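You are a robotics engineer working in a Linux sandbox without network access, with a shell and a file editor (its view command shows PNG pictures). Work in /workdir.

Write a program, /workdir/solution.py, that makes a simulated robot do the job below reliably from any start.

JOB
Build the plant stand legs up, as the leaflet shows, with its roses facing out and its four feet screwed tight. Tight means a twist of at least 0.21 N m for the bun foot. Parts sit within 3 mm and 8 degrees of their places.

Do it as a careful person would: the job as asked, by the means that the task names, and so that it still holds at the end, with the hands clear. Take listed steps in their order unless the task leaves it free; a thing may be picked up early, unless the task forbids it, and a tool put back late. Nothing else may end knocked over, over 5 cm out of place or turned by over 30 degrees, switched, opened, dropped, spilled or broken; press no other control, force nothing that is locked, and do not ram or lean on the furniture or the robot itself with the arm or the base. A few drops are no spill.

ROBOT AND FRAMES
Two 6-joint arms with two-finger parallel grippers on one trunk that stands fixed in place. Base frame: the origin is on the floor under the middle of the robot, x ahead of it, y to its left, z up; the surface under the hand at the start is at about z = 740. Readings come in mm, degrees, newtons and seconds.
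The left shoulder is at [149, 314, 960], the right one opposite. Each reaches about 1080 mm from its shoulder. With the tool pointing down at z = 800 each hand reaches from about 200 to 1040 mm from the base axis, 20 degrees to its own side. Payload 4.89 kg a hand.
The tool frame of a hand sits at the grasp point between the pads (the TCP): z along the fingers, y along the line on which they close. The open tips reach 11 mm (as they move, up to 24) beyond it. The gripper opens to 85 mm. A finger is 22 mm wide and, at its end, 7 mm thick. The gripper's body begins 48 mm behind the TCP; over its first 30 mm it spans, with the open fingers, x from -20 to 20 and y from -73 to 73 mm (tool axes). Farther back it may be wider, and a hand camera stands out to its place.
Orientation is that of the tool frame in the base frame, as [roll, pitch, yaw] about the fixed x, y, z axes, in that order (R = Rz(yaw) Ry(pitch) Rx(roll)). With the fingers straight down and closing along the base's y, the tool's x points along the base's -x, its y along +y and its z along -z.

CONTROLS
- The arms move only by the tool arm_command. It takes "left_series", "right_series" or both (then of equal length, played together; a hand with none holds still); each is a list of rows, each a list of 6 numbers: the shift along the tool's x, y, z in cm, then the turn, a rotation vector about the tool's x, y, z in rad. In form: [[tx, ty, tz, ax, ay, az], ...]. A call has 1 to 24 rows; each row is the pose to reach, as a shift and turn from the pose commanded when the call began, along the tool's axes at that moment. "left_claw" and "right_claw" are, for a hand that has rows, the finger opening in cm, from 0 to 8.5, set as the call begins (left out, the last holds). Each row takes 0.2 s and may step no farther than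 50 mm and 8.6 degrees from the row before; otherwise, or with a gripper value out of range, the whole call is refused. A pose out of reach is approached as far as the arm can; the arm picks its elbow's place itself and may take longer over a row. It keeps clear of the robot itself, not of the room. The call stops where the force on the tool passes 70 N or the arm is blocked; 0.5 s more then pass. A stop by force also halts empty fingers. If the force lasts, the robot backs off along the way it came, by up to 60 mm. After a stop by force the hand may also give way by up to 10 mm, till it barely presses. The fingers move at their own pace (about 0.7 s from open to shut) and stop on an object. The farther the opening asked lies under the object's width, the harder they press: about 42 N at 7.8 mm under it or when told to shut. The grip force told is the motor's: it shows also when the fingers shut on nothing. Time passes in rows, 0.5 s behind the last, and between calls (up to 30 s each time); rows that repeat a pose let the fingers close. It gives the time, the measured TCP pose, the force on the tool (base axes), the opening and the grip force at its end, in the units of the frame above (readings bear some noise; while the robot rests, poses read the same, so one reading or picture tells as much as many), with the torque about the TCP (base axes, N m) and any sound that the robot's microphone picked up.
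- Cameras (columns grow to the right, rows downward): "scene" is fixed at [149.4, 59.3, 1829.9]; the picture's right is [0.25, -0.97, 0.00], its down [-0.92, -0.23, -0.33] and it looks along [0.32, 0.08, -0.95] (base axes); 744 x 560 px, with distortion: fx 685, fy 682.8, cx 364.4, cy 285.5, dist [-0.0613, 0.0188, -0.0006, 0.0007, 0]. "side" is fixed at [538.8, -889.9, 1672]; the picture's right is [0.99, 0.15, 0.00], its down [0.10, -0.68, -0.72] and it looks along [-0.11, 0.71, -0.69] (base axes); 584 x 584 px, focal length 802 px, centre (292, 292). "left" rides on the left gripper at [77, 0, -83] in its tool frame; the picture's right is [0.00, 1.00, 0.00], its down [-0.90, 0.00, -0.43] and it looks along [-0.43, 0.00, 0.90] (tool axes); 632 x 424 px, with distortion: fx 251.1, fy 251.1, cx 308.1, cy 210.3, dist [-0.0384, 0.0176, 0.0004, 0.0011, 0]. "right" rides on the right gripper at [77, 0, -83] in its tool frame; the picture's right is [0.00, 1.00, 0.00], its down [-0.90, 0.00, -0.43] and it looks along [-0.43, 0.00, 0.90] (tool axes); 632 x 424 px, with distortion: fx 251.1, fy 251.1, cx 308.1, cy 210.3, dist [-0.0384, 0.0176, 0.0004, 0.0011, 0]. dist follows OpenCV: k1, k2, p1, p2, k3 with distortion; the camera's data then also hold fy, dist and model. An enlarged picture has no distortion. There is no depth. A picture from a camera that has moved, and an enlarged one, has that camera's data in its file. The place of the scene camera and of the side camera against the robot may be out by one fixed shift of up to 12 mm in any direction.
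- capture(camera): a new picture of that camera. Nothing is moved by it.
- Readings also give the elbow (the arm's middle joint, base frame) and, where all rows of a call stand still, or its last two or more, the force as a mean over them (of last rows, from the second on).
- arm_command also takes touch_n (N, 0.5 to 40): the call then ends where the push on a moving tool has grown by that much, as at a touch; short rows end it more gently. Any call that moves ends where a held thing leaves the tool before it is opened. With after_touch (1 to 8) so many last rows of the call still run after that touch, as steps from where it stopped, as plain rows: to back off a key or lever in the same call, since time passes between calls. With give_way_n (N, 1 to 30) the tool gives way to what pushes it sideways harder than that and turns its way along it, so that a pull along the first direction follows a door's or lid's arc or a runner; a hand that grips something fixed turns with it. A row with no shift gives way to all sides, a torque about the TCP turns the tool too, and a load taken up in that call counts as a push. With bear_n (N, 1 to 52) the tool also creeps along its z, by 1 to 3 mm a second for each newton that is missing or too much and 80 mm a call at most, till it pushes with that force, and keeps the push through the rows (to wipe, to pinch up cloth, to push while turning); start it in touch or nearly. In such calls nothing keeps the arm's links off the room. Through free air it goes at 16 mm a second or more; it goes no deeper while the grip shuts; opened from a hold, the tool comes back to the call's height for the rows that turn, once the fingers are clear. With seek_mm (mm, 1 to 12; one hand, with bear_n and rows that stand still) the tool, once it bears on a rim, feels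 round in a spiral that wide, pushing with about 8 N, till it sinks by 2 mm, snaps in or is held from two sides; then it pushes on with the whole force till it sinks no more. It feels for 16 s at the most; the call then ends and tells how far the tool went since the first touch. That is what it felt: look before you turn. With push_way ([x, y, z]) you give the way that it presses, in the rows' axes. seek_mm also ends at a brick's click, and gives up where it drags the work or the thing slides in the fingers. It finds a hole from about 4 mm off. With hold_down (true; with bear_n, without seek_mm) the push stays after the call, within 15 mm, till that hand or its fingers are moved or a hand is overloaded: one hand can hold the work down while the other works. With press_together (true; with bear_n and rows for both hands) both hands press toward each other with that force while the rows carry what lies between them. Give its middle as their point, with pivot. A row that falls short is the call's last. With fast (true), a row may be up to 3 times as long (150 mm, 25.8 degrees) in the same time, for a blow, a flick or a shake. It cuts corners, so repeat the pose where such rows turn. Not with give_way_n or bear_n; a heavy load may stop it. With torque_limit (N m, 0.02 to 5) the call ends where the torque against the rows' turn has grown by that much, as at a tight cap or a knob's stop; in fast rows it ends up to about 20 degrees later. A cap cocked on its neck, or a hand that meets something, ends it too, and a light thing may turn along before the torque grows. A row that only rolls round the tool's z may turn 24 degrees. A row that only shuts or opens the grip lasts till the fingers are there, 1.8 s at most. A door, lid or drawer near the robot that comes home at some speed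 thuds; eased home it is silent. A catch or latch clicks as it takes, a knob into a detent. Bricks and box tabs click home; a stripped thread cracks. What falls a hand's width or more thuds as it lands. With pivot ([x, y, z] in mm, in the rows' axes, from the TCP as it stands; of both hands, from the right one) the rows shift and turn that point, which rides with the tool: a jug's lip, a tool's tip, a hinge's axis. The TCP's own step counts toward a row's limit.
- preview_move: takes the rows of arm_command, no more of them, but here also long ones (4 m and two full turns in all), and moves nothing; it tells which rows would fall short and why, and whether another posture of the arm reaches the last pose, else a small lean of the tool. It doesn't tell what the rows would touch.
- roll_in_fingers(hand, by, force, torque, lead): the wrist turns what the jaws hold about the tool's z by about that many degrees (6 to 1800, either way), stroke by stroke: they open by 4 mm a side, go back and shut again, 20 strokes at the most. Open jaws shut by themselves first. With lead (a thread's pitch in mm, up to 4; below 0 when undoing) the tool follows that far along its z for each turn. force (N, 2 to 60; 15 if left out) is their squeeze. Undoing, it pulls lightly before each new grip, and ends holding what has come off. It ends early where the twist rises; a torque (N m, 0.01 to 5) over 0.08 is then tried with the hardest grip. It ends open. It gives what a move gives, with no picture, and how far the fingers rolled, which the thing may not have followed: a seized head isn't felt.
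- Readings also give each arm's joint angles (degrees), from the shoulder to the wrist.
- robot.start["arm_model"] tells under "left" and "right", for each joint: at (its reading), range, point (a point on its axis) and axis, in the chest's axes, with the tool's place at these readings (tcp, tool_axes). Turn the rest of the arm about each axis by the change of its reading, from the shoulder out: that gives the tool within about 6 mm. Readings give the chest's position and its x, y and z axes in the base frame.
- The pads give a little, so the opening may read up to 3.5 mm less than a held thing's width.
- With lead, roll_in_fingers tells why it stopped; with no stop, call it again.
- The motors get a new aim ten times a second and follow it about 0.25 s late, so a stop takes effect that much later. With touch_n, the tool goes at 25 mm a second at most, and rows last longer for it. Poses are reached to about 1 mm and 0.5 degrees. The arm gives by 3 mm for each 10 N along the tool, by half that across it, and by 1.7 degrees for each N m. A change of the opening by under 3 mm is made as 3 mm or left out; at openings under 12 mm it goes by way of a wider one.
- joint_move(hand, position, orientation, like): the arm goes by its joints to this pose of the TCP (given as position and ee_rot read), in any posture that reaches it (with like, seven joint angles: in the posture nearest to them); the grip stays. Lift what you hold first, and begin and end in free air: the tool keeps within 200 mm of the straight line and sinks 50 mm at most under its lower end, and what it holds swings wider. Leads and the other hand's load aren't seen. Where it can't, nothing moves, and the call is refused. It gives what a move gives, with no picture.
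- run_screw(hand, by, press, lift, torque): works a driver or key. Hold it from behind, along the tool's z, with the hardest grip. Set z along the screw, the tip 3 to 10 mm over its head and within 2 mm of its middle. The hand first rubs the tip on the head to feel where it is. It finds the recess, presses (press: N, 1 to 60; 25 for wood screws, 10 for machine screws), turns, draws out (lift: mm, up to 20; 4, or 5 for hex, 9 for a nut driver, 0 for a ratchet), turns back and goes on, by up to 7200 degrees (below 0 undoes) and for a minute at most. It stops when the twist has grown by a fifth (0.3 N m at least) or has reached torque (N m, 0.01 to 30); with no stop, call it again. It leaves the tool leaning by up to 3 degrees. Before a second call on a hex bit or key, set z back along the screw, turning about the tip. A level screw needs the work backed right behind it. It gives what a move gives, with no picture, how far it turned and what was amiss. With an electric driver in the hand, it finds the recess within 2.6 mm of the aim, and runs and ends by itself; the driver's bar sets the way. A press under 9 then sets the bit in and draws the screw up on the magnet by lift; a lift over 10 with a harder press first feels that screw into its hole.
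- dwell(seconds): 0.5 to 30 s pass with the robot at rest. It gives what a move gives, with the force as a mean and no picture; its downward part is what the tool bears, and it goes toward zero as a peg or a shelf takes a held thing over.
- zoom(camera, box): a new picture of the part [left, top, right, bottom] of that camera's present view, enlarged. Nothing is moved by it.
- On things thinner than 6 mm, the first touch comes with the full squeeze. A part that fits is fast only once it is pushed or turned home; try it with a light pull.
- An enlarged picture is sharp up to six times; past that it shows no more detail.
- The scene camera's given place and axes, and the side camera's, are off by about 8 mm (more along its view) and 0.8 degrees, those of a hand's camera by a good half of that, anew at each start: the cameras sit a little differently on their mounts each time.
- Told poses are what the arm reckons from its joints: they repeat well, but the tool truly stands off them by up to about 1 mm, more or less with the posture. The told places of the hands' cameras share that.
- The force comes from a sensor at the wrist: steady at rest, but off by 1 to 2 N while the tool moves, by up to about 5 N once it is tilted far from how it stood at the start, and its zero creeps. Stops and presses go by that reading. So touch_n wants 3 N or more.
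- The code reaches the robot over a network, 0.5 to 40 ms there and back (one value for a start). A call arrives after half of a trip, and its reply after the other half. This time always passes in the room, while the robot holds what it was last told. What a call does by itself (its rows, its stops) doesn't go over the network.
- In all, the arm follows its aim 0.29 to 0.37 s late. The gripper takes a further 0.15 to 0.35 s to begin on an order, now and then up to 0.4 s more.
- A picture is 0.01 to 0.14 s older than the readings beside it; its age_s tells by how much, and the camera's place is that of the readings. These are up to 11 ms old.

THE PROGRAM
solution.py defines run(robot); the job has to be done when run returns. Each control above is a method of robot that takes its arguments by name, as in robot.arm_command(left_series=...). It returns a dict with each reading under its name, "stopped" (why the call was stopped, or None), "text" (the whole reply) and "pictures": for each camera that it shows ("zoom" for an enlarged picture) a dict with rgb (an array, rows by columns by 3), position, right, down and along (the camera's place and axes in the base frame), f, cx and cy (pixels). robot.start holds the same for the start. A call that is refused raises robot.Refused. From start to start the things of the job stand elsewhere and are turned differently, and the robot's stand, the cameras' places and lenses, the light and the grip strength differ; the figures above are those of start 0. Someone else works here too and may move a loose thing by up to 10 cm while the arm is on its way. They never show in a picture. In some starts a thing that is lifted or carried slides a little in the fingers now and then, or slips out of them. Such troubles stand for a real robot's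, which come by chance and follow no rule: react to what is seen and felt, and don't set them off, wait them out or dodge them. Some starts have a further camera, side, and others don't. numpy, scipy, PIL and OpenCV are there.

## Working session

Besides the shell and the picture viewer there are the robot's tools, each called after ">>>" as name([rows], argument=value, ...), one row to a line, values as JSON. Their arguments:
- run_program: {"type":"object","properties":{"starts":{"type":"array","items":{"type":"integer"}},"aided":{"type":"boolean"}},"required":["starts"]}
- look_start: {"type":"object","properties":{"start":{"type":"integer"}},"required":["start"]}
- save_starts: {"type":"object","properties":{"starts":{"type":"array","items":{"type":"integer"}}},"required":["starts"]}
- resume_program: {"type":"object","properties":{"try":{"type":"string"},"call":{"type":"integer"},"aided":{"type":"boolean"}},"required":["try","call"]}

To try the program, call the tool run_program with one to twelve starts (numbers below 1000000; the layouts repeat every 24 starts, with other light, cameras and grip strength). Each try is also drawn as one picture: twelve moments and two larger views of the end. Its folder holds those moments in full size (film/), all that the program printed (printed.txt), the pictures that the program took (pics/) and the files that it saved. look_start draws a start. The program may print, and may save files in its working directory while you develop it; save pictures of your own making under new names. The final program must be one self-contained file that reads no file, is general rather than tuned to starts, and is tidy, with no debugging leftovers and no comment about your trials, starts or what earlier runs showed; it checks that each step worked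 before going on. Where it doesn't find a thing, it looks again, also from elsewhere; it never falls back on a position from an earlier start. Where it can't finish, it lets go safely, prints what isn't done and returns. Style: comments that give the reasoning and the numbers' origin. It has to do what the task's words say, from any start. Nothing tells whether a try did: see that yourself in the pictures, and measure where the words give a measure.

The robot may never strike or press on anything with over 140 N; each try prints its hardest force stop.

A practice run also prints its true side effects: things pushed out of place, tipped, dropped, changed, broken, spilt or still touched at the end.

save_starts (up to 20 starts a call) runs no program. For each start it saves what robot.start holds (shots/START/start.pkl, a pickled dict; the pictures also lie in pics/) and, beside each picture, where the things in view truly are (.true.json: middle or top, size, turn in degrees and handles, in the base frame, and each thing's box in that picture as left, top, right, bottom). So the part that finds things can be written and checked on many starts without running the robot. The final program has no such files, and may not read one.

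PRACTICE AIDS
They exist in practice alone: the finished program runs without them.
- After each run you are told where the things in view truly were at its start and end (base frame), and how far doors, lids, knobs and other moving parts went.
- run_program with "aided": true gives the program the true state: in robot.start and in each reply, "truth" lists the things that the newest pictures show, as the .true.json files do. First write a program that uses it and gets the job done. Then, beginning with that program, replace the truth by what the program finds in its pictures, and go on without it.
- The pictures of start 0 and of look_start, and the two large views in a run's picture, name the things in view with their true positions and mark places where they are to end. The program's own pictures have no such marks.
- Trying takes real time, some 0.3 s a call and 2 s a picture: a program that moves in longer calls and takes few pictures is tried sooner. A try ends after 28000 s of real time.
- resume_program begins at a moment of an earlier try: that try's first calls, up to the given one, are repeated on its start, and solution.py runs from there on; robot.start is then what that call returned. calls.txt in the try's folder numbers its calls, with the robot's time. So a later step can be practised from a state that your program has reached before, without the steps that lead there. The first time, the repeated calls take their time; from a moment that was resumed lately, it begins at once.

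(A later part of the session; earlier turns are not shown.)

```bash
cd /workdir; cat src/75_plan.py
```

```text
# ---------------------------------------------------------------- choosing how to grip

HOVER = 60.0        # the hand stops this far over a grip; it clears the pegs and every part's top
SIGHT = 45.0        # with a part this far over a rod, the hand's camera sees the tip past it
SPARE = 16.0        # the fingers open this much wider than the part
LEAST_GAP = -2.0    # as a last resort the hand may use up this much of the obstacles' margins
RUN_UP = 12.0       # a rake comes down this far behind its part
NO_ARM = np.array([[0, 0, -1e4, 0]])


def raised(T, height):
    return shift(z=height) @ T


class Hold:
    """A way to grip a part: the tool's pose in the part's frame, the width between the pads, a cost."""

    def __init__(self, tool, width, cost, spare=SPARE):
        self.tool, self.width, self.cost, self.opening = tool, width, cost, width + spare
        # Fingers that shut farther than this are empty; a block taken by its corners may turn to two thirds of that width.
        self.least = 0.55 * width
        # This gives the full squeeze, yet fingers that lose their part don't close on a rod.
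        self.shut = max(self.least - 4, 0)

    def suits(self, kind, pose):
        """The poses, all alike to a part at this one, at which the hand comes from above and takes it near its top."""
        top = apply(pose, kind.shape.hull)[:, 2].max()
        poses = [(pose @ S, pose @ S @ self.tool @ PADS) for S in SAME[kind]]
        return [T for T, pads in poses if pads[2, 2] < -0.225 and abs(pads[2, 1]) < 0.3 and top - pads[2, 3] < HOVER + 5]


def holds(width, frames, rows):
    """Each row gives x and z of the point between the fingertips, the hand's lean, and the cost."""
    return [Hold(frame @ hand_pose((x, 0, z), 0, lean) @ shift(z=-tip_reach(width)), width, cost)
            for x, z, lean, cost in rows for frame in frames]


def both_ways(*rows):
    return [(sign * x, z, sign * lean, cost) for x, z, lean, cost in rows for sign in (1, -1)]


# Parts are taken deep, so that one that slides is still held; blocks and aprons then slide home on their own.
# A block goes far down its rod, so the hand leans to let the rod pass between palm and camera, or behind the plug.
# An apron is taken off its middle, which puts the nearer rod's tip in the nook under the camera's stalk.
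# A rail is taken beside its notch, the camera over one hole. The steep leans serve for far and fallen parts.
HOLDS = {
    BLOCKS: holds(32, turns(90), [(-4, 9, -20, 0), (-4, 22, -20, 5), (-3, 14, 40, 5), (-5, 18, 55, 9), (5, 18, -60, 9), (0, 7, 0, 1),
                                  (-2, 9, 20, 2), (4, 14, -40, 3), (4, 24, -70, 9)] + both_ways((5, 27, 30, 12), (5, 26, 45, 13))),
    APRONS: holds(14, turns(180), [(22, 13, 0, 0), (22, 25, 0, 5), (0, 13, 0, 1), (-22, 13, 0, 2)] + both_ways(
        (-4, 20, 25, 3), (-8, 18, 45, 6), (42, 20, 0, 7), (38, 20, 25, 8), (35, 18, 45, 9), (35, 22, 62, 10))),
    LEGS: holds(27, [LEVEL], [(0, 57, 0, 0)] + both_ways((-6, 62, 20, 2), (-9, 62, 32, 3), (-12, 62, 45, 4), (-9, 66, 75, 9), *(
        (x, z + dz, lean, cost + abs(dz) / 7) for dz in (0, -20, 20) for x, z, lean, cost in
        ((-4, 58, 45, 5), (-6, 52, 60, 6), (-9, 45, 90, 3), (-6, 40, 120, 5), (-4, 34, 135, 6))))),
    RAILS: holds(20, [LEVEL, RAIL_FLIP], [(28, 2.5, 0, 0), (-28, 2.5, 0, 2)] + both_ways(
        (24, 6.6, 25, 4), (-24, 6.6, 25, 4), (24, 9.8, 45, 8), (-24, 9.8, 45, 8), (55, 2.5, 0, 6), (55, 6.6, 25, 10))),
    FEET: holds(32, [LEVEL], [(0, 3.5, 0, 0)] + both_ways(
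        (-2.6, 6, 20, 2), (-3.5, 8.3, 32, 3), (-4.5, 10.3, 45, 4), (-5, 12, 57, 6), (-5, 13, 66, 8), (-9, 13, 90, 4), (-4.5, 16, 135, 6))),
}
# An apron or a rail that lies the wrong way is stood on end, and laid down again with a grip from another side.
# The camera had better be over the part, since it would see it end-on from the other side.
BY_THE_END = [(-85, 9.8, -45, 20), (-85, 6.6, -25, 22), (85, 9.8, 45, 25), (85, 6.6, 25, 27)]
# Taken by one end, the fingers pointing along it, a rail also serves as a rake.
RAKE_HOLDS = holds(20, [LEVEL, RAIL_FLIP], BY_THE_END[:1])
HOLDS[RAILS] += RAKE_HOLDS + holds(20, [LEVEL, RAIL_FLIP], BY_THE_END[1:])
HOLDS[RAILS] += holds(12, [shift(0, 10, 6) @ turn("x", 90)], BY_THE_END + both_ways((28, 2.5, 0, 2)))
HOLDS[APRONS] += holds(39, [shift(0, 6 * side, 19.5) @ turn("x", 90 * side) for side in (1, -1)],
                       [(0, 2.5, 0, 1), (-30, 9.8, -45, 6), (-30, 6.6, -25, 8), (30, 9.8, 45, 11), (30, 6.6, 25, 13)])
# Heights over its seat at which a part may be let go; an apron is still 12 mm in its slots at the last.
EARLY = dict.fromkeys((BLOCKS, APRONS), np.arange(0, 29, 3.5))


# Where no usual hold fits, the pads may meet a part anywhere between these two points.
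SPINES = {BLOCKS: [(0, 0, 12), (0, 0, 29)], APRONS: [(-46, 0, 19.5), (46, 0, 19.5)], LEGS: [(0, 0, 15), (0, 0, 80)],
          RAILS: [(-100, 0, 6), (100, 0, 6)], FEET: [(0, 0, 12), (0, 0, 15)]}


class Grip:
    """One hand at a part that has a given pose.

    The hand comes and goes through the offsets in `out`; it lets go `early` above that pose.
    """

    def __init__(self, hand, hold, pose, out=(HOVER * UP,), early=0.0):
        self.hand, self.hold, self.pose, self.out, self.early = hand, hold, pose, list(out), early
        self.tool, self.cost = pose @ hold.tool, 0.0

    def way(self, stride=22.0):
        """Tool poses from the grip outward."""
        steps = [0 * UP]
        for offset in self.out:
            steps += list(np.linspace(steps[-1], offset, int(np.ceil(norm(offset - steps[-1]) / stride)) + 1)[1:])
        return [shift(*step) @ self.tool for step in steps]


class Stroke(Grip):
    """A rail comes down behind a part and draws it toward a side, or with a length below 0 pushes it the other way.

    The pose is the rail's last. Its tip slants away from that side, and may be canted across it.
    """

    def __init__(self, hand, hold, part, bench, side, slant, cant, length):
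        frame = shift(*part.middle[:2], bench[2, 3]) @ turn("z", side)
        x, _, z = apply(inverse(frame) @ part.pose, part.shape.hull).T
        touches, run_up = x - z * np.tan(np.radians(slant)), np.sign(length) * RUN_UP
        start = (touches.min() if length > 0 else touches.max() + RAIL_HEIGHT) - run_up
        tip = frame @ shift(start + length, -0.3 * cant, 7) @ turn("x", -cant) @ turn("y", 90 + slant)
        pose = tip @ shift(-RAIL.bounds[1, 0], 0, -RAIL_HEIGHT)
        self.part, self.style = part, (side, slant, cant, length)
        self.pull, self.draw = length * frame[:3, 0], (length - run_up) * frame[:3, 0]
        super().__init__(hand, hold, pose if hold.tool[2, 2] < 0 else pose @ RAIL_FLIP, [-self.pull, (z.max() + 15) * UP - self.pull])


def free_grip(hand, part, numbers, lift):
    """A grip from six numbers between -1 and 1, with a first lift straight up."""
    along, side, lean, deep, across, roll = numbers
    a, b = apply(part.pose, SPINES[part.kind])
    lying = norm((b - a)[:2]) > 40
    # Something long that lies flat has to be taken across; a block may be taken by its corners.
    side = heading(b - a) + 180 * (side < 0) if lying else 200 * side
    # The fingers close level, but may roll a little round a foot or a lying leg, which keeps the knuckles off a slope.
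    roll *= part.kind is FEET or part.kind is LEGS and lying
    tool = shift(*(a + b + along * (b - a)) / 2) @ turn("z", side) @ turn("x", 15 * roll) @ hand_pose((0, 0, 0), 0, 72 * lean)
    width = 2 * round(np.ptp(apply(part.pose, part.shape.hull) @ tool[:3, 1]) / 2)
    # The fingertips reach 4 to 14 mm past that point, on a thin flat part 0 to 10; it stays 5 mm inside the pads' edges.
    tool = tool @ shift(6 * across, 0, 9 + 5 * deep - 4 * (part.kind in LONG) - tip_reach(width))
    cost = abs(across) + 1.5 * (1 - deep) + abs(lean) + 2 * abs(roll) + 0.02 * norm((b - a)[:2]) * abs(along)
    return Grip(hand, Hold(inverse(part.pose) @ tool, width, cost, 10), part.pose, [lift * UP] if lift else [])


class Planner:
    """Chooses hands and grips for the site as it is now; each check is made once."""

    def __init__(self, rig, site):
        self.rig, self.site = rig, site
        self.known = {}

    def _room(self, hand, without):
        return Room(self.rig.arms[hand], self.site.solids(*without), NO_ARM)

    @staticmethod
    def _gaps(room, grip, enough):
        """The open hand's gap to each obstacle on the way to a grip, and the joint angles there; None if out of reach."""
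        Q = []
        for T in grip.way():
            Q.append(room.arm.solve(raised(T, grip.early)))
            if Q[-1] is None:
                return None, None
        Q, skin = np.array(Q), hand_skin(grip.hold.opening)
        gaps = room.gaps(Q[:1], skin, enough)[0]
        if gaps.min() > -5 and len(Q) > 1:
            gaps = np.minimum(gaps, room.gaps(Q[1:], skin, enough).min(0))
        return gaps, Q

    def _best(self, hand, hold, poses, without, rise, early=0.0):
        """The cheapest of these poses for a hand to grip at, coming straight down from that height, or None."""
        room = self._room(hand, without)
        grips = []
        # With the camera toward the shoulder the wrist is in the middle of its range; try those first.
        for pose in sorted(poses, key=lambda T: (T @ hold.tool)[:3, 0] @ unit(T[:3, 3] - room.arm.shoulder)):
            grip = Grip(hand, hold, pose, [(rise - early) * UP], early)
            tilt = np.degrees(np.arccos(np.clip(-grip.tool[2, 2], -1, 1)))
            gaps, Q = self._gaps(room, grip, 8.0)
            if gaps is not None and gaps.min() > -0.5:
                gaps = np.minimum(gaps, room.gaps(Q[:1], hand_skin(hold.width), 8.0)[0])
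            # Fingertips close over the bench, which is the first obstacle, are no fault; the arm needs play for corrections.
            if gaps is not None and gaps[0] > -0.5 and gaps[1:].min() > 0.5:
                strain = 0.5 * np.sum(8 - gaps[1:]) + 0.3 * max(15 - room.arm.play(Q), 0) + 0.005 * abs(Q[0, 5])
                grip.cost = strain + 0.03 * tilt + 0.1 * early
                grips.append(grip)
                if strain < 1.5 * len(grips):
                    break
        return min(grips, key=lambda g: g.cost, default=None)

    def squeeze_in(self, part, *without):
        """Search all ways of pinching a part for the one with most room; gives that room and the grip."""
        def room_at(grip):
            gaps, Q = self._gaps(room, grip, 12.0)
            if gaps is None:
                # Lead the search toward poses with the wrist nearer to the shoulder.
                return -100 - 0.1 * norm(apply(grip.tool, [0, 0, -room.arm.tool]) - shoulder), 0.0
            # The part itself and the bench only have to be missed, also as the tips swing forward in shutting.
            return min(gaps[2:].min(), 12 + 12 * min(gaps[:2].min() - 2, 0)), room.arm.play(Q)

        def fault(numbers):
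            grip = free_grip(hand, part, numbers, lift)
            gap, play = room_at(grip)
            return grip.hold.cost - gap - 0.2 * min(play, 12)

        best, lift = (-np.inf, None), self.site.lift_needed(part, part.pose)
        for hand in sorted(HANDS, key=lambda h: norm(self.rig.arms[h].shoulder - part.middle)):
            room = Room(self.rig.arms[hand], [part.solid(0.0)] + self.site.solids(part, *without), NO_ARM)
            shoulder = room.arm.shoulder
            if best[0] > 6 or norm(shoulder - part.middle) > room.arm.reach:
                break
            numbers = differential_evolution(fault, [(-1, 1)] * 6, strategy="randtobest1bin", popsize=28, maxiter=40, tol=0,
                                             recombination=0.9, polish=False, seed=int(self.rig.reading["time"])).x
            grip = free_grip(hand, part, numbers, lift)
            # The way out is the freest, for hand and part, of straight up, eight slanting ones and straight back.
            ways = [apply(turn("z", a), [r, 0, max(HOVER, lift + 20)]) for r, a in [(0, 0)] + [(45, a) for a in range(0, 360, 45)]]
            ways = [Grip(hand, grip.hold, part.pose, grip.out + [end]) for end in ways + [lift * UP - 120 * grip.tool[:3, 2]]]
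            around, load = self._room(hand, (part, *without)), apply(inverse(grip.hold.tool), part.kind.skin)
            grip = max(ways, key=lambda g: room_at(g)[0] + min(around.gap_along(g.way(12)[1 + 2 * len(grip.out):], load), 2)
                       + 0.3 * around.gap_along(g.way()[-1:], hand_skin(g.hold.opening), 20.0))
            best = max(best, (room_at(grip)[0], grip), key=lambda b: b[0])
        return best

    def _once(self, key, work):
            self.known[key] = work()

    def on_bench(self, hand, hold, part, pose, *without):
        """A grip on a part that rests at this pose, or None."""
        def work():
            rise = max(HOVER, self.site.lift_needed(part, pose))
            # With an unusual hold the fingertips may meet the bench first; the part then falls the last few millimetres.
            grips = (self._best(hand, hold, hold.suits(part.kind, pose), (part, *without), rise, early)
                     for early in ([0] if hold in HOLDS[part.kind] else [0, 9]))
            grip = next(filter(None, grips), None)
            if grip:
                grip.cost += 5 * part.mishaps.count((hand, hold))
            return grip
        return self._once((hand, hold, part, pose.tobytes(), without), work)

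    def on_stand(self, hand, hold, kind, seat):
        """A grip with which a part goes to this seat, or None."""
        def work():
            pose = self.site.stand.pose @ seat
            poses, rise = [T for T in hold.suits(kind, pose) if T[2, 2] * pose[2, 2] > 0], ROD_TIP + SIGHT - seat_height(kind, seat)
            if kind is FEET and hold.tool[2, 2] > -0.999:
                # A foot is screwed on by the wrist, so the hand has to be on its axis.
                return None
            grips = (self._best(hand, hold, poses, (), rise, early) for early in EARLY.get(kind, [0])[::2])
            grip = min(itertools.islice(filter(None, grips), 2), key=lambda g: g.cost, default=None)
            if grip:
                grip.cost += 5 * self.site.mishaps.count((hand, hold, seat.tobytes()))
            return grip
        return self._once((hand, hold, seat.tobytes()), work)

    def finishes(self, hand, hold, kind, seats):
        grips = [(self.on_stand(hand, hold, kind, seat), seat) for seat in seats]
        return min((g for g in grips if g[0]), key=lambda g: g[0].cost, default=None)

    def direct(self, parts, seats, busy):
        """The cheapest way from the bench straight to a seat: (part, pick, put, seat), or None."""
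        best, least = None, np.inf
        for hold, hand in itertools.product(sorted(HOLDS[parts[0].kind], key=lambda h: h.cost), HANDS):
            cost = hold.cost + 3 * (hand != busy)
            for part in parts:
                pick = cost < least and self.on_bench(hand, hold, part, part.pose)
                put = pick and cost + pick.cost < least and self.finishes(hand, hold, part.kind, seats)
                if put and cost + pick.cost + put[0].cost < least:
                    best, least = (part, pick, *put), cost + pick.cost + put[0].cost
        return best

    def picks(self, part, *without):
        grips = [self.on_bench(hand, hold, part, part.pose, *without) for hold in HOLDS[part.kind] for hand in HANDS]
        return sorted(filter(None, grips), key=lambda g: g.cost + g.hold.cost)

    def resting_places(self, part, tilt):
        """Poses in which a part can be set down on the bare bench, the better places first."""
        round_here = part.kind in (LEGS, FEET) and abs(tilt[2, 2]) > 0.9
        for spot, yaw in itertools.product(self.site.free_spots(part)[:24], [LEVEL] if round_here else turns(30)):
            if self.site.has_room(part, spot @ yaw @ tilt):
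                yield spot @ yaw @ tilt

    def set_down(self, part, picks, tilts, useful):
        """A way to a place on the bench at which `useful` gives a cost: (part, pick, put, None), or None.

        The first of the tilts for which there is a way is taken.
        """
        for tilt in tilts:
            suited, plans = [pick for pick in picks if pick.hold.suits(part.kind, tilt)][:6], []
            for pose in self.resting_places(part, tilt) if suited else ():
                ways = ((pick, self.on_bench(pick.hand, pick.hold, part, pose)) for pick in suited)
                pick, put = next((way for way in ways if way[1]), (None, None))
                cost = pick.hold.cost + pick.cost + put.cost + useful(pose) if put else np.inf
                if cost < np.inf:
                    plans.append((cost, (part, pick, put, None)))
                if len(plans) == 8:
                    break
            if plans:
                return min(plans, key=lambda plan: plan[0])[1]
        return None

    def regrip(self, part, seats):
        """A move after which the part can go straight to a seat; else one that turns it halfway to that."""
        def cheapest(options):
            options = sorted(options, key=lambda option: option[0])
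            return lambda pose: next((cost + grip.cost for cost, hand, hold in options
                                      for grip in [self.on_bench(hand, hold, part, pose)] if grip), np.inf)

        kind, picks = part.kind, self.picks(part)
        if not picks:
            return None
        upright = kind.resting(seats[0])
        options = [(hold.cost, hand, hold) for hold in HOLDS[kind] if hold.suits(kind, upright) for hand in HANDS]
        righting = cheapest(options)
        finishing = cheapest((cost + put[0].cost, hand, hold) for cost, hand, hold in options
                             for put in [self.finishes(hand, hold, kind, seats)] if put)
        if any(pick.hold.suits(kind, upright) for pick in picks):
            return self.set_down(part, picks, [upright, kind.resting(part.pose)], finishing)
        halfway = [tilts[0] for tilts, _ in kind.rests if abs(tilts[0][2, 0]) > 0.9]
        return self.set_down(part, picks, [kind.resting(part.pose)] + halfway, righting)

    @staticmethod
    def _ease(room, part, offset):
        """How well a usual hold gets at a part that is shifted so: the room that it leaves, and nearness to the shoulder."""
        tools = (shift(*offset) @ T @ hold.tool for hold in HOLDS[part.kind] for T in hold.suits(part.kind, part.pose)[::2])
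        Q, best = [q for q in map(room.arm.solve, tools) if q is not None], -40.0
        if Q:
            gaps = room.gaps(np.array(Q), hand_skin(HOLDS[part.kind][0].opening), 12.0)
            best = gaps[gaps[:, 0] > -0.5, 1:].min(1).max(initial=best)
        return best - 0.08 * norm(part.middle + offset - room.arm.shoulder)

    def best_stroke(self, part):
        """The stroke after which a part is most easily gripped, and the neighbours in its way; or None."""
        neighbours, hold, rated = self.site.neighbours(part), RAKE_HOLDS[0], []
        skin = np.vstack([hand_skin(hold.width), apply(inverse(hold.tool), RAILS.skin)])
        rooms = {hand: self._room(hand, (part, *neighbours)) for hand in HANDS}
        # A stroke has to gain something, or the part would be pushed to and fro.
        least = max(self._ease(room, part, 0 * UP) for room in rooms.values()) + 2
        # A slant of 20 degrees would tip a standing leg over, and in a push it would lift the tip over a flat part.
        tall = np.ptp(apply(part.pose, part.shape.hull)[:, 2]) > 60
        manners = [(way, slant) for way in (1, -1) for slant in (0, 10, 20, 30) if slant < 20 or way > 0 and not tall]
        for hand, fixed in rooms.items():
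            loose = Room(fixed.arm, [t.solid(2.5) for t in neighbours], NO_ARM)
            # The part may slide along a fixed thing that it already lies against.
            lies = [shape.distance(apply(inverse(T) @ part.pose, part.kind.skin)).min() - margin for shape, T, margin in fixed.solids]
            leeway = np.r_[np.maximum(4 - np.array(lies), 0), 0, 0]
            sides = heading(fixed.arm.shoulder - part.middle) + np.arange(-96, 97, 6)
            for side, (way, slant), cant in itertools.product(sides, manners, (0, -12, 12)):
                for length in (35, 50, 65, 85, 110, 150):
                    stroke = Stroke(hand, hold, part, self.site.bench, side, slant, cant, way * length)
                    Q = [fixed.arm.solve(T) for T in stroke.way(20.0)]
                    if any(q is None for q in Q):
                        break
                    Q, drawn = np.array(Q), apply(inverse(stroke.tool) @ shift(*stroke.draw) @ part.pose, part.kind.skin)
                    gaps = [np.minimum(room.gaps(Q, skin, 10.0).min(0), room.gaps(Q[:length // 20], drawn, 10.0).min(0) + more)
                            for room, more in ((fixed, leeway), (loose, 0))]
                    gap, in_the_way = gaps[0][1:].min(), [t for t, g in zip(neighbours, gaps[1]) if g < 5]
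                    if gap < 2:
                        break
                    ease = self._once((hand, part, side, way * length), lambda: self._ease(fixed, part, stroke.draw))
                    if ease > least:
                        rated.append((ease + gap - 0.05 * np.hypot(slant, cant) - 4 * len(in_the_way), stroke, in_the_way))
        return max(rated, key=lambda r: r[0])[1:] if rated else None

    def rake(self, part, keep_from, depth):
        """A move in which a rail brings a part into the open, or one that makes ready for that; or None."""
        def pick_at(rail, pose):
            return min(filter(None, (self.on_bench(stroke.hand, hold, rail, pose) for hold in RAKE_HOLDS)), key=lambda g: g.cost, default=None)

        rails = [rail for rail in self.site.loose(RAILS) if rail is not part]
        stroke, in_the_way = rails and self.best_stroke(part) or (None, ())
        if in_the_way or not stroke:
            return in_the_way and depth and self.fetch(in_the_way[0], (part, *keep_from), depth - 1)
        for rail in rails:
            pick = pick_at(rail, rail.pose)
            if pick:
                return rail, pick, Stroke(pick.hand, pick.hold, part, self.site.bench, *stroke.style), None
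        moves = (self.set_down(rail, self.picks(rail), [RAILS.nearest_rest(rail.pose)],
                               lambda pose: getattr(pick_at(rail, pose), "cost", np.inf)) for rail in rails)
        return next(filter(None, moves), None)

    def fetch(self, part, keep_from=(), depth=2):
        """A move that brings a part out into the open, or that first takes away a neighbour in the way of that."""
        def openness(pose):
            # In the open the plainest hold works, and the part is well away from where it was in the way.
            if any(norm(pose[:3, 3] - other.middle) < 180 for other in (part, *keep_from)):
                return np.inf
            return min((grip.cost for hand in HANDS for grip in [self.on_bench(hand, HOLDS[part.kind][0], part, pose)] if grip), default=20.0)

        def lift_out(picks):
            return self.set_down(part, picks, part.kind.rests_from(part.pose), openness)

        picks, neighbours = self.picks(part), self.site.neighbours(part)
        plan = lift_out(picks)
        if plan:
            return plan
        gap, pick = self.squeeze_in(part)
        wider, freer = self.squeeze_in(part, *neighbours) if gap < 6 and depth else (gap, pick)
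        for other in neighbours if wider > max(gap + 2, 2) else ():
            in_the_way = self._gaps(Room(self.rig.arms[freer.hand], [other.solid(2.5)], NO_ARM), freer, 12.0)[0][0] < min(wider, 6)
            plan = in_the_way and self.fetch(other, (part, *keep_from), depth - 1)
            if plan:
                return plan
        return (gap > 2 and not part.mishaps and lift_out([pick]) or self.rake(part, keep_from, depth)
                or gap > LEAST_GAP and lift_out([pick]))

    def fetch_early(self):
        """A move for a part that no usual hold would reach any more past the finished stand, or None."""
        later = copy.copy(self.site)
        later.clutter = self.site.clutter + [(kind.shape, later.stand.pose @ seat, 1.5) for kind, seats, _ in STEPS for seat in seats]
        planner = Planner(self.rig, later)
        cut_off = (part for part in later.loose(*PARTS) if part.times_gripped < 2 and not any(
            planner.on_bench(hand, hold, part, part.pose, *later.neighbours(part)) for hold in HOLDS[part.kind] for hand in HANDS))
        return next(filter(None, map(self.fetch, cut_off)), None)

    def next_move(self, parts, seats, busy):
        def plans():
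            yield from map(self.fetch, self.site.astray())
            yield self.site.changed and self.fetch_early()
            self.site.changed = False
            # What stands on end doesn't stand safely, so it is laid down first.
            yield from (self.regrip(part, seats) for part in parts if part.kind in LONG and abs(part.pose[2, 0]) > 0.9)
            yield self.direct(parts, seats, busy)
            yield from (self.regrip(part, seats) for part in parts)
            yield from map(self.fetch, parts)

        if parts[0].kind is RAILS:
            # The rail that lies more nearly the right way up is the one for this step.
            parts = [max(parts, key=lambda rail: rail.pose[2, 2] * seats[0][2, 2])]
        return next(filter(None, plans()), None)


# ---------------------------------------------------------------- the leaflet's steps
# Seats are poses in the top's frame.

def seat_height(kind, seat):
    return apply(seat, kind.shape.hull)[:, 2].min()


def at_corners(z):
    return [turn("z", a) @ shift(-ROD_PITCH, -ROD_PITCH, z) for a in (0, 90, 180, 270)]


RAIL_SEAT = BOARD + BLOCK_HEIGHT + LEG_HEIGHT
# Each step gives the kind of part, the seats that it may take, and how many go on.
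STEPS = [
    (BLOCKS, at_corners(BOARD), 4),
    (APRONS, [turn("z", a) @ shift(0, -ROD_PITCH, BOARD) for a in (0, 90, 180, 270)], 4),
    (LEGS, at_corners(BOARD + BLOCK_HEIGHT), 4),
    (RAILS, [turn("z", a) @ shift(z=RAIL_SEAT) for a in (45, 135)], 1),
    (RAILS, [turn("z", a) @ shift(z=RAIL_SEAT) @ RAIL_FLIP for a in (45, 135)], 1),
    (FEET, at_corners(RAIL_SEAT + RAIL_HEIGHT), 4),
]
```

```bash
cd /workdir; cat src/85_work.py src/90_build.py
```

```text
# ---------------------------------------------------------------- picking up and putting down

class Handler(Crew):
    """Grips parts, keeps track of how they sit in the fingers, and lets them go."""

    def go(self, hand, poses, **options):
        stopped = self.rig.play(hand, poses, **options)
        if stopped:
            raise Trouble(f"the {hand} hand stopped: {stopped}")

    def move(self, hand, goal, stride=25.0, **options):
        self.go(hand, straight(self.rig.aim[hand], goal, stride), **options)

    def line_up(self, hand, goal):
        """Come down to a pose more exactly than one move does; gives the aim's offset, or None after a touch."""
        offset = np.eye(4)
        for attempt in range(4):
            if attempt:
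                # The joints stick by up to a millimetre, so a small correction needs a fresh run-up.
                self.move(hand, raised(goal, 7) @ offset)
            if self.rig.glide(hand, goal @ offset, 5.0, touch_n=6):
                return None
            miss = inverse(self.rig.pose(hand)) @ goal
            sideways = norm((goal[:3, 3] - self.rig.pose(hand)[:3, 3])[:2])
            if sideways + apart(LEVEL, miss)[1] < 0.4:
                break
            offset = offset @ blend(LEVEL, miss, 0.8)
        return offset

    def pick(self, part, grip):
        """Look at a part from close by, grip it and lift it; gives False if the grip has to be planned anew."""
        rig, site, hand, hold = self.rig, self.site, grip.hand, grip.hold
        self.travel(hand, grip.way()[-1], hold.opening, grip.out[-1][2])
        view = self.look(hand, part.pose, part.shape.bounds, 22)
        freedom = spreads([2, 2, 1], [1, 1, 2]) if part.askew else lying_freedom(3, 3)
        seen = examine(view, part.kind, part.pose, freedom, 6, site.screens(part))
        if seen.support < part.kind.least - 0.1 * part.askew:
            site.refute(part)
            raise Trouble(f"the {part.kind.name} is no longer where it was")
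        change, offset, part.pose = seen.pose @ inverse(part.pose), seen.middle - part.middle, seen.pose
        if norm(offset) > 5 or apart(LEVEL, change)[1] > 8:
            return False
        # In a tight spot the hand keeps the direction that was found to be free.
        grip = Grip(hand, hold, (change if hold in HOLDS[part.kind] else shift(*offset)) @ grip.pose, grip.out)
        self.move(hand, grip.way()[-1])
        self.go(hand, grip.way(5.0)[-2::-1], touch_n=7)
        # The fingers draw the part into their middle and square with their pads.
        miss = inverse(rig.pose(hand)) @ grip.tool
        opening = rig.grip(hand, hold.shut)
        if not hold.least < opening < hold.width + 4:
            rig.grip(hand, hold.opening)
            raise Trouble(f"the fingers shut to {opening:.0f} mm on the {part.kind.name}")
        seated = shift(miss[0, 3], 0, miss[2, 3]) @ inverse(hold.tool)
        if hold in HOLDS[APRONS] and hold.width < APRON_HEIGHT:
            # An apron's flat back lies on one pad, however far its beads or its rose push the other.
            seated = seated @ shift(y=opening / 2 - APRON.bounds[1, 1])
        site.loads[hand] = Load(part, hold, seated)
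        part.times_gripped += 1
        self.go(hand, grip.way(8.0)[1:])
        self.sight_held(hand)
        return True

    def _look_at_held(self, hand, bounds=None, border=0.0):
        view = self.look(hand, None if bounds is None else self.rig.pose(hand) @ self.site.loads[hand].seated, bounds, border)
        view.cover_fingers(self.rig.opening(hand), 0.3)
        return view

    def sight_held(self, hand, closely=False):
        """Measure how the part sits in the fingers; gives whether it was found there."""
        load, tool = self.site.loads[hand], self.rig.pose(hand)
        part, shape, before = load.part, load.part.shape, tool @ load.seated
        end_on = part.kind in LONG and abs(before[:3, 0] @ unit(self.rig.lens(hand).eye - (tool @ PADS)[:3, 3])) > 0.85
        if load.hold not in HOLDS[part.kind] or end_on and not closely:
            # Such a picture would mislead more often than the part slides.
            return False
        views, others = [self._look_at_held(hand, shape.bounds, 14)], self.site.screens(part)
        support, T = find_held(views[0], shape, before, others, range(-4, 29, 4), range(-21, 22, 7))
        if support < 0.75 and part.kind in LONG:
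            # Held off its middle, a long part may have swung till it hangs straight down.
            lever = apply(inverse(PADS) @ load.seated, shape.middle)
            tips = np.sign(np.cross(lever, -tool[2, :3])[1]) * np.arange(0, 99, 7)
            swung = find_held(self._look_at_held(hand), shape, before, others, range(0, 29, 7), tips)
            support, T = swung if apart(before, swung[1])[1] > 15 else (support, T)
        if support < 0.5:
            return False
        if closely:
            T = refit_held(views, shape, T, others, 1.0, 1.0, 2.5)
            load.seated = inverse(tool) @ T
            # A long part fills the picture, so its two ends get enlarged ones of their own.
            for end in (0, 1) if part.kind in LONG else ():
                bounds = shape.bounds.copy()
                bounds[1 - end, 0] = 0.8 * bounds[end, 0]
                if views[0].clear(apply(T, corners(bounds))).any():
                    views.append(self._look_at_held(hand, bounds, 3))
            T = refit_held(views[1:] or views, shape, T, others, 1.0, 1.0, 1.5)
        part.pose, load.seated = T, inverse(tool) @ T
        return True

    def check_hold(self, hand, found):
        """A part that has tipped, or a long one that has slid, is better set down and gripped anew."""
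        load = self.site.loads[hand]
        limits = np.array((4.0, 4.0) if load.part.kind in LONG else (20.0, 8.0)) * (1 + load.part.times_gripped // 4)
        if not found or np.any(load.slip() > limits):
            raise BadHold(f"the {load.part.kind.name} has slid in the fingers")

    def let_go(self, hand):
        self.rig.grip(hand, self.site.loads.pop(hand).hold.opening)

    def way_down(self, grip):
        """Tool poses that take the held part from its first touch of the bench to lying as planned."""
        load, room = self.site.loads[grip.hand], self._room(grip.hand, NO_ARM)
        hull, pivot = load.part.shape.hull, (inverse(load.seated) @ PADS)[:3, 3]
        # The hand leans to undo a tip in the fingers, as far as there is room for that.
        for share in (1.0, 0.7, 0.4, 0.0):
            tool = blend(grip.tool, load.tool_for(grip.pose), share)
            tool = shift(*apply(grip.pose, pivot) - (tool @ PADS)[:3, 3]) @ tool
            if room.gap_along([tool, raised(tool, HOVER + 10)], hand_skin(load.hold.opening)) > -1:
                break
        # The bench undoes the rest: the part rolls down about its lowest corner, turning between the pads.
        hanging = tool @ load.seated
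        heel = hull[np.argmin(apply(hanging, hull)[:, 2] + 0.3 * apply(grip.pose, hull)[:, 2])]
        poses = [blend(hanging, grip.pose, share) for share in np.linspace(0, 1, int(apart(hanging, grip.pose)[1] / 2) + 1)]
        return [shift(*(T - grip.pose)[:3, :3] @ (pivot - heel)) @ tool for T in poses]

    def set_down(self, grip):
        """Put the held part on the bench."""
        rig, hand, part = self.rig, grip.hand, self.site.loads[grip.hand].part
        self.travel(hand, raised(self.way_down(grip)[0], HOVER), below=HOVER)
        self.sight_held(hand)
        way = self.way_down(grip)
        self.move(hand, raised(way[0], max(rig.aim[hand][2, 3] - way[0][2, 3], 15)))
        rig.glide(hand, raised(way[0], 6), 5.0, touch_n=7)
        if len(way) > 3:
            rig.glide(hand, raised(way[0], -3), 1.0, touch_n=4)
            miss = rig.pose(hand)[:3, 3] - way[0][:3, 3] - UP
            rig.play(hand, [shift(*share * miss) @ T for share, T in zip(np.linspace(1, 0, len(way)), way)], touch_n=15)
        rig.glide(hand, raised(way[-1], -3), 1.0, touch_n=4)
        self.let_go(hand)
        part.pose, part.askew = grip.pose, False
        self.move(hand, raised(rig.aim[hand], HOVER), 18.0)
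        view = self.look(hand, part.pose, part.shape.bounds, 22)
        if self.site.stands_still(view, part) is False:
            seen = examine(view, part.kind, part.pose, lying_freedom(6, 6), 14, self.site.screens(part))
            part.pose, part.lost = seen.pose, seen.support < part.kind.least + 0.1
            if part.lost:
                raise Trouble(f"the {part.kind.name} has not stayed where it was put")

    def put_back(self, hand):
        """Find the held part a roomy place on the bench, or else take it back to where it came from."""
        load, planner = self.site.loads[hand], Planner(self.rig, self.site)
        part = load.part
        plan = planner.set_down(part, [Grip(hand, load.hold, part.pose)], part.kind.rests_from(load.origin), lambda pose: 0.0)
        put = plan[2] if plan else planner.on_bench(hand, load.hold, part, load.origin)
        if not put:
            raise Trouble(f"there is no room to put the {part.kind.name} down")
        self.set_down(put)

    def rake(self, stroke):
        """Draw or push a part with the held rail, put the rail down, and see where the part has got to."""
        rig, site, hand = self.rig, self.site, stroke.hand
        rise = stroke.out[-1][2]
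        self.travel(hand, stroke.way()[-1], below=rise)
        self.check_hold(hand, self.sight_held(hand))
        end = site.loads[hand].tool_for(stroke.pose)
        stroke.part.lost = True
        # The stroke ends with a step back, so that the rail doesn't tip the part as it rises.
        for offset in stroke.out[::-1] + [0 * UP, -8 * unit(stroke.pull), rise * UP - 8 * unit(stroke.pull)]:
            self.move(hand, shift(*offset) @ end, 5.0, touch_n=8)
        self.put_back(hand)
        site.forget_lost()
        self.survey(True)


# ---------------------------------------------------------------- putting the stand together

TIGHT = 0.3     # N m; the 0.21 asked for, and three times the torque sensor's scatter
PITCH = 1.0     # of the rods' M6 thread


def rods_at(kind, seat):
    """The rods that tell where a part goes. A rail's far rod is behind the fingers; the other three stand in for it."""
    if kind is RAILS:
        return [T[:3, 3] for T in at_corners(0)]
    return apply(seat, [[-ROD_PITCH, 0, 0], [ROD_PITCH, 0, 0]] if kind is APRONS else [[0, 0, 0]])


class Builder(Handler):
    """Takes the parts from the bench to their seats."""

    def sight_stand(self, hand):
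        """Follow small shifts of the stand, if enough of it shows; tightening a foot turns it by some degrees."""
        site, view = self.site, self.look(hand)
        rails = [part for part in site.built_in() if part.kind is RAILS]
        shape, place, own = (CROSS, rails[0].seat, rails) if len(rails) == 2 else (STAND, LEVEL, [site.stand])
        others = screens(site.things, site.stand.middle, *own)
        for mm, degrees, reach in ((2, 0.7, 4), (5, 3, 12), (8, 5, 22)):
            T, support = fit([view], shape, site.stand.pose @ place, lying_freedom(mm, degrees), reach, others)
            if support > 0.6 and len(Edges(view, shape, T, 1.2, others).points) > 60:
                site.move_stand(T @ inverse(place))
                return

    def sight_built(self, hand, part, fresh=False):
        """Measure where a part sits on the stand, and if it is fresh there, which way round; gives whether it was found."""
        site, kind = self.site, part.kind
        view, others = self.look(hand, part.pose, part.shape.bounds), site.screens(part)
        # A long part's height has been felt; with one of its ends behind a rod, a picture could not tell it.
        freedom, reach = spreads([1, 1, 4 if fresh and kind not in LONG else 0.2], [0.1, 0.1, 4]), 10 if fresh else 3
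        # A block is free to spin on its rod.
        for spin in range(0, 90, 10) if kind is BLOCKS else [0]:
            T, support = fit([view], part.shape, part.pose @ turn("z", spin), freedom, reach, others)
            if support > kind.least + 0.2 * (spin > 0):
                break
        else:
            return False
        part.pose = right_way_round(view, kind, T, others) if fresh or spin else T
        part.place = inverse(site.stand.pose) @ part.pose
        # One picture tells the height to about 3 mm. A block that has a tongue in a slot can neither turn far nor come off.
        off, turned = apart(part.seat, part.place)
        joined = kind is BLOCKS and any(t.kind is APRONS and norm(t.middle - part.middle) < 90 for t in site.built_in())
        if (off > 7 or turned > 8) and not joined:
            # One that is off its height has to be measured from several sides before it is gripped again.
            part.seat, part.lost = None, off > 7
            raise Trouble(f"the {kind.name} doesn't sit as it should")
        return True

    def sight_tips(self, hand, rods):
        """The stand's pose as the tips of these rods show it."""
        site = self.site
        views, others = [], site.screens(site.stand)
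        for rod in rods:
            T = site.stand.pose @ shift(*rod[:2], ROD_TIP)
            if self.rig.lens(hand).shows(T[:3, 3], 12):
                views.append(self.look(hand, T, box(-3, 3, -3, 3, -14, 0)))
        freedom = spreads([2, 2, 0.1], [0.02, 0.02, 0.5 * (len(views) > 1)])
        T, support = fit(views, TIPS, site.stand.pose, freedom, 4, others) if views else (None, 0.0)
        if support < 0.5:
            raise Trouble("the stand is no longer where it was")
        return T

    def sight_seat(self, hand, kind, seat):
        """The pose that a part takes at a seat, measured on the very rods or slots that it goes onto."""
        if kind is not APRONS:
            return self.sight_tips(hand, rods_at(kind, seat)) @ seat
        blocks = [min(self.site.of(BLOCKS), key=lambda b: norm(b.seat[:3, 3] - rod)) for rod in rods_at(kind, seat)]
        if not all([self.sight_built(hand, block) for block in blocks]):
            raise Trouble("a corner block is no longer where it was")
        # The tongues reach into the slots from 16 to 12 mm off the rods.
        ends = [apply(block.pose, slot) for block, slot in zip(blocks, ([14, 0, 0], [0, 14, 0]))]
        T = self.site.stand.pose @ seat
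        twist = heading(ends[1] - ends[0]) - heading(T[:3, 0])
        return shift(*np.mean(ends, 0)[:2], T[2, 3]) @ turn("z", twist) @ shift(*-T[:3, 3]) @ T

    def aiming_pose(self, hand, seat, hover):
        """A pose beside `hover` from which neither the fingers nor their part hide what it goes onto."""
        def merit(offset):
            tool = shift(*offset) @ hover
            lens = self.rig.lens(hand, tool)
            seen = lens.shows(marks, 12) & in_sight(lens.eye, marks, [(fingers, tool, 3.0), (load.part.shape, tool @ load.seated, 2.0)])
            # Should the part fall, it is easier to get at beside the stand than inside it.
            return seen.mean() - 0.002 * norm(offset) + 0.002 * offset @ unit(stand[:3, :3] @ seat[:3, 3] * [1, 1, 0])

        load, stand = self.site.loads[hand], self.site.stand.pose
        fingers, kind = Shape(hidden=finger_boxes(self.rig.opening(hand))), load.part.kind
        ring = (BOARD + BLOCK_HEIGHT, 16) if kind is APRONS else (ROD_TIP, 7)
        marks = apply(stand, np.vstack([ring_marks(*rod[:2], *ring, 1, 8)[:, :3] for rod in rods_at(kind, seat)]))
        across = hover[:3, 1]
        offsets = [y * across + x * np.cross(across, UP) for y in (-40, 40, -58, 58) for x in (0, -25, 25)]
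        room, skin = self._room(hand, NO_ARM), self._skin(hand, None)
        poses = (shift(*offset) @ hover for offset in sorted(offsets, key=merit, reverse=True))
        return next((T for T in poses if room.gap_along([T], skin) > 0), hover)

    def take_aim(self, hand, seat, spin, high):
        """Measure the held part and its seat from the same place, so that the camera's errors cancel."""
        site, load = self.site, self.site.loads[hand]
        self.check_hold(hand, True)
        hover = load.tool_for(raised(site.stand.pose @ seat @ spin, high))
        self.travel(hand, self.aiming_pose(hand, seat, hover), below=high)
        self.check_hold(hand, self.sight_held(hand, closely=True))
        self.sight_stand(hand)
        return self.sight_seat(hand, load.part.kind, seat) @ spin

    def release_height(self, hand, pose, high):
        """How far above its seat a part has to be let go, as it now sits in the fingers, for the hand to stay clear."""
        load = self.site.loads[hand]
        room, tool = self._room(hand, NO_ARM), load.tool_for(pose)
        # A rail is let go just short of where the two notches can catch, so that it is free to find its way.
        for early in [RAIL_HEIGHT + 1.5] if load.part.kind is RAILS else EARLY.get(load.part.kind, [0]):
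            way = [raised(tool, h) for h in np.linspace(early, high, 9)]
            gap = min(room.gap_along(way, hand_skin(opening)) for opening in (load.hold.width, load.hold.opening))
            if gap > (1.5 if 0 < early < 12 else -1.5):
                return early
        raise Stuck(f"the {load.part.kind.name} sits too badly in the fingers")

    def start_on(self, hand, pose, mouth, feel):
        """Bring a part down past the rods' tips or the slots' rims; gives whether it went in."""
        rig, load = self.rig, self.site.loads[hand]
        tool, kind = load.tool_for(pose), load.part.kind
        self.move(hand, raised(tool, rig.pose(hand)[2, 3] - tool[2, 3]))
        if kind is APRONS and rig.glide(hand, raised(tool, mouth + 35), 20.0):
            return False
        offset = self.line_up(hand, raised(tool, mouth + 5))
        if offset is None:
            return False
        free_torque = rig.torque(hand) if kind in LONG else None
        rig.glide(hand, raised(tool, mouth - (10.5 if kind is RAILS else 8)) @ offset, 1.5, touch_n=5)
        if feel and kind not in LONG and rig.pose(hand)[2, 3] - tool[2, 3] > mouth - 4:
            rig.bear_down(hand, 12, np.zeros((2, 3)), seek_mm=3)
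        if rig.pose(hand)[2, 3] - tool[2, 3] > mouth - 4:
            return False
        # A long part that catches at one end tips in the fingers, which takes 0.2 N m, before the force tells.
        return kind not in LONG or abs((rig.torque(hand) - free_torque) @ tool[:3, 1]) < 0.13

    def lower(self, hand, pose, early):
        """Let a part that has been started slide down till it is `early` short of its seat, or can go on alone."""
        rig, load = self.rig, self.site.loads[hand]

        def left():
            return (rig.pose(hand) @ load.seated)[2, 3] - pose[2, 3] - early

        for nudge in ring_marks(0, 0, 3, 1.0, 1, 7)[[0, 3, 6, 2, 5, 1, 4, 0], :3]:
            stopped = left() > 6 and rig.glide(hand, raised(rig.aim[hand], 4 - left()), 5.0, touch_n=14)
            if not stopped:
                rig.glide(hand, raised(rig.aim[hand], -left() - 2 * (early == 0)), 1.5, touch_n=6)
            if left() > 3 and load.part.kind is not APRONS:
                self.sight_held(hand)
            if left() < 3 or left() + early < EARLY.get(load.part.kind, [0])[-1]:
                return
            # A tip or an edge has caught inside; ease off and come down a little to one side.
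            self.move(hand, shift(*nudge) @ rig.aim[hand])
        raise Stuck(f"the {load.part.kind.name} sticks above its seat")

    def feel_top(self, hand, point, over, forces=()):
        """How far a part's top is above the point where it belongs, felt with shut fingers that start `over` it.

        While it stands proud, they rub it down with these forces in turn.
        """
        rig, tool = self.rig, self.rig.aim[hand]
        lowest_tip = [np.clip(-200 * tool[2, 0], -11, 11), 0, tip_reach(0)]
        tool = shift(*point - apply(tool, lowest_tip)) @ tool
        self.move(hand, raised(rig.aim[hand], tool[2, 3] + over - rig.aim[hand][2, 3]), 12.0)
        self.move(hand, raised(tool, over))
        rig.grip(hand, 0)
        rig.glide(hand, raised(tool, -4), 1.5, touch_n=4)
        for force in forces:
            if rig.pose(hand)[2, 3] - tool[2, 3] < 2.5:
                break
            # The circle is wider than the play on the rods, the joints' sticking and the arm's give together.
            rig.bear_down(hand, force, np.vstack([ring_marks(0, 0, 0, 3.5, 1, 10)[:, :3]] * 2 + [np.zeros((2, 3))]))
        proud = rig.pose(hand)[2, 3] - tool[2, 3]
        self.move(hand, raised(tool, over), 12.0)
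        return proud

    def press_home(self, hand, pose, load, early):
        """Press an apron or a rail onto its seat; gives whether it is down."""
        kind = load.part.kind
        # The rods leave room over an apron only where it was held; the upper rail is pressed on the crossing.
        along = apply(inverse(load.seated), [0, 0, tip_reach(0)])[0]
        point = apply(pose, [0.0 if pose[2, 2] < 0 else along, 0, 0])
        point[2] = apply(pose, kind.shape.hull)[:, 2].max()
        return self.feel_top(hand, point, early + 8, (6, 10, 16)) < 2.5

    def roll(self, hand, pose, way):
        """Turn a foot on (way 1) or off (-1) till it stops or comes free; gives the reason for the stop."""
        rig = self.rig
        # The thread takes four turns, and a call makes about three.
        for _ in range(4):
            stopped = rig.call("roll_in_fingers", hand=hand, by=1800 * way, force=20, lead=PITCH * way,
                               torque=TIGHT if way > 0 else 3 * TIGHT)["stopped"]
            rig.aim[hand] = rig.pose(hand)
            if stopped:
                return stopped
            # The strokes drift off the foot's axis.
            self.move(hand, shift(*pose[:2, 3] - rig.aim[hand][:2, 3]) @ rig.aim[hand])
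        return ""

    def screw(self, hand, pose):
        """Screw on a foot that has been started on its rod; if it doesn't end tight and down on the rail, take it off again."""
        rig, load = self.rig, self.site.loads[hand]
        rig.glide(hand, raised(rig.aim[hand], -4), 1.0, touch_n=4)
        del self.site.loads[hand]
        tight, tool = "torque asked" in self.roll(hand, pose, 1), rig.aim[hand]
        proud = self.feel_top(hand, pose[:3, 3] + FOOT_HEIGHT * UP, 20)
        if not tight or proud > 2:
            rig.grip(hand, load.hold.opening)
            self.move(hand, shift(*load.tool_for(raised(pose, proud))[:3, 3] - tool[:3, 3]) @ tool, 5.0)
            self.roll(hand, pose, -1)
            rig.grip(hand, load.hold.shut)
            self.site.loads[hand] = load
            raise BadHold("a bun foot doesn't screw down")

    def thread(self, hand, seat, spin):
        """Start the held part on its rods or in its slots, and lower it or screw it down."""
        rig, site, load = self.rig, self.site, self.site.loads[hand]
        kind = load.part.kind
        high = ROD_TIP + SIGHT - seat_height(kind, seat)
        for attempt in range(3):
            pose = self.take_aim(hand, seat, spin, high)
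            early = self.release_height(hand, site.stand.pose @ seat @ spin, high)
            if self.start_on(hand, pose, BLOCK_HEIGHT if kind is APRONS else high - SIGHT, attempt > 0):
                return self.screw(hand, pose) if kind is FEET else self.lower(hand, pose, early)
            self.move(hand, raised(rig.aim[hand], pose[2, 3] + high - load.part.pose[2, 3]), 18.0)
        raise Stuck(f"the {kind.name} doesn't go on")

    def put_on(self, grip, seat):
        """Put the held part on its seat, and make sure by touch and by sight that it is there."""
        rig, site, hand = self.rig, self.site, grip.hand
        load, part = site.loads[hand], site.loads[hand].part
        kind, spin = part.kind, inverse(site.stand.pose @ seat) @ grip.pose
        try:
            self.thread(hand, seat, spin)
        except Dropped:
            # A part that was already lined up has most likely fallen onto its seat.
            if kind is FEET or norm((part.pose - site.stand.pose @ seat)[:2, 3]) > 6:
                raise
            part.lost = False
        pose = site.stand.pose @ seat @ spin
        site.loads.pop(hand, None)
        rig.grip(hand, load.hold.opening)
        # The rods keep the hand off blocks and legs, which have nothing to catch on.
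        down = kind not in LONG or self.press_home(hand, pose, load, part.pose[2, 3] - pose[2, 3])
        part.seat = part.place = seat
        site.move_stand(site.stand.pose)
        above = load.tool_for(pose)[2, 3] + ROD_TIP + SIGHT - seat_height(kind, seat) - 30
        self.move(hand, raised(rig.aim[hand], max(above - rig.aim[hand][2, 3], 20)), 18.0)
        self.sight_stand(hand)
        if not (kind is FEET or self.sight_built(hand, part, fresh=True) and down):
            part.seat, part.lost = None, True
            raise Trouble(f"the {kind.name} isn't down on its seat")

    def lift_clear(self):
        """Raise each busy hand, with what it holds, over what is near it."""
        rig, site = self.rig, self.site
        site.forget_lost()
        for hand in HANDS:
            if not self.parked[hand]:
                lowest = apply(rig.pose(hand), self._skin(hand, None))[:, 2].min()
                near = norm(rig.pose(hand)[:2, 3] - site.stand.pose[:2, 3]) < 170
                rise = site.bench[2, 3] + (ROD_TIP + 25 if near else 30) - lowest
                if rise > 0:
                    rig.glide(hand, raised(rig.pose(hand), rise), 12.0)

    def recover(self, troubles):
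        """Get the hands clear and empty; unless only a hold was bad, look over the bench anew."""
        self.lift_clear()
        if self.site.loads and len(troubles) > 1:
            self.survey(True)
        for hand in list(self.site.loads):
            self.put_back(hand)
        if not all(isinstance(trouble, BadHold) for trouble in troubles):
            self.survey(True)

    def advance(self, kind, seats):
        """Make one move toward filling one of these seats."""
        site = self.site
        if not site.loose(kind):
            site.refuted.clear()
            raise Trouble(f"the next {kind.name} is not to be found")
        busy = next((hand for hand in HANDS if not self.parked[hand]), None)
        plan = Planner(self.rig, site).next_move(site.loose(kind), seats, busy)
        if not plan:
            for part in site.loose(kind):
                site.refute(part)
            raise Trouble(f"no hand can get at the next {kind.name}")
        part, pick, put, seat = plan
        try:
            if self.pick(part, pick):
                if seat is not None:
                    self.put_on(put, seat)
                else:
                    self.rake(put) if isinstance(put, Stroke) else self.set_down(put)
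        except Trouble as trouble:
            if not isinstance(trouble, (BadHold, Dropped)):
                part.mishaps.append((pick.hand, pick.hold))
                # A part that keeps being missed is not where it is thought to be.
                part.lost |= len(part.mishaps) > 2 and part not in site.carried()
            elif isinstance(trouble, Stuck):
                site.mishaps.append((pick.hand, pick.hold, seat.tobytes()))
            raise

    def steps_left(self):
        """The leaflet's steps that aren't finished: the kind of part, its free seats, and how many are to go on."""
        for kind, seats, count in STEPS:
            taken = [part.seat for part in self.site.built_in() if part.kind is kind]
            done = sum(any(T is seat for seat in seats) for T in taken)
            if done < count:
                # The second rail goes across the first.
                yield kind, [seat for seat in seats if not any(T[:3, 0] @ seat[:3, 0] > 0.9 for T in taken)], count - done

    def build(self):
        """Work through the steps; give up when many moves and troubles in a row bring nothing."""
        most, effort, troubles = 0, 0, []
        for kind, seats, _ in iter(lambda: next(self.steps_left(), None), None):
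            built = len(self.site.built_in())
            most, effort = max(most, built), 0 if built > most else effort + (3 if troubles else 1)
            if effort > 50:
                return
            try:
                if troubles:
                    self.recover(troubles)
                    troubles = []
                else:
                    self.advance(kind, seats)
            except (Trouble, ValueError, cv2.error) as trouble:
                # A picture that the fitting can make nothing of is a trouble like any other.
                print(trouble)
                troubles.append(trouble)

    def stand_down(self):
        """Leave both hands empty and away from the work."""
        self.lift_clear()
        for step, hands in ((self.put_back, list(self.site.loads)), (self.park, HANDS)):
            for hand in hands:
                try:
                    step(hand)
                except Trouble as trouble:
                    print(trouble)


def run(robot):
    builder = Builder(robot)
    try:
        builder.calibrate()
        builder.survey(False)
        builder.build()
    except Trouble as trouble:
        print(trouble)
    builder.stand_down()
    left = [f"{count} x {kind.name}" for kind, _, count in builder.steps_left()]
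    print("Not done; still to go on: " + ", ".join(left) if left else "The stand is built and its feet are tight.")
```

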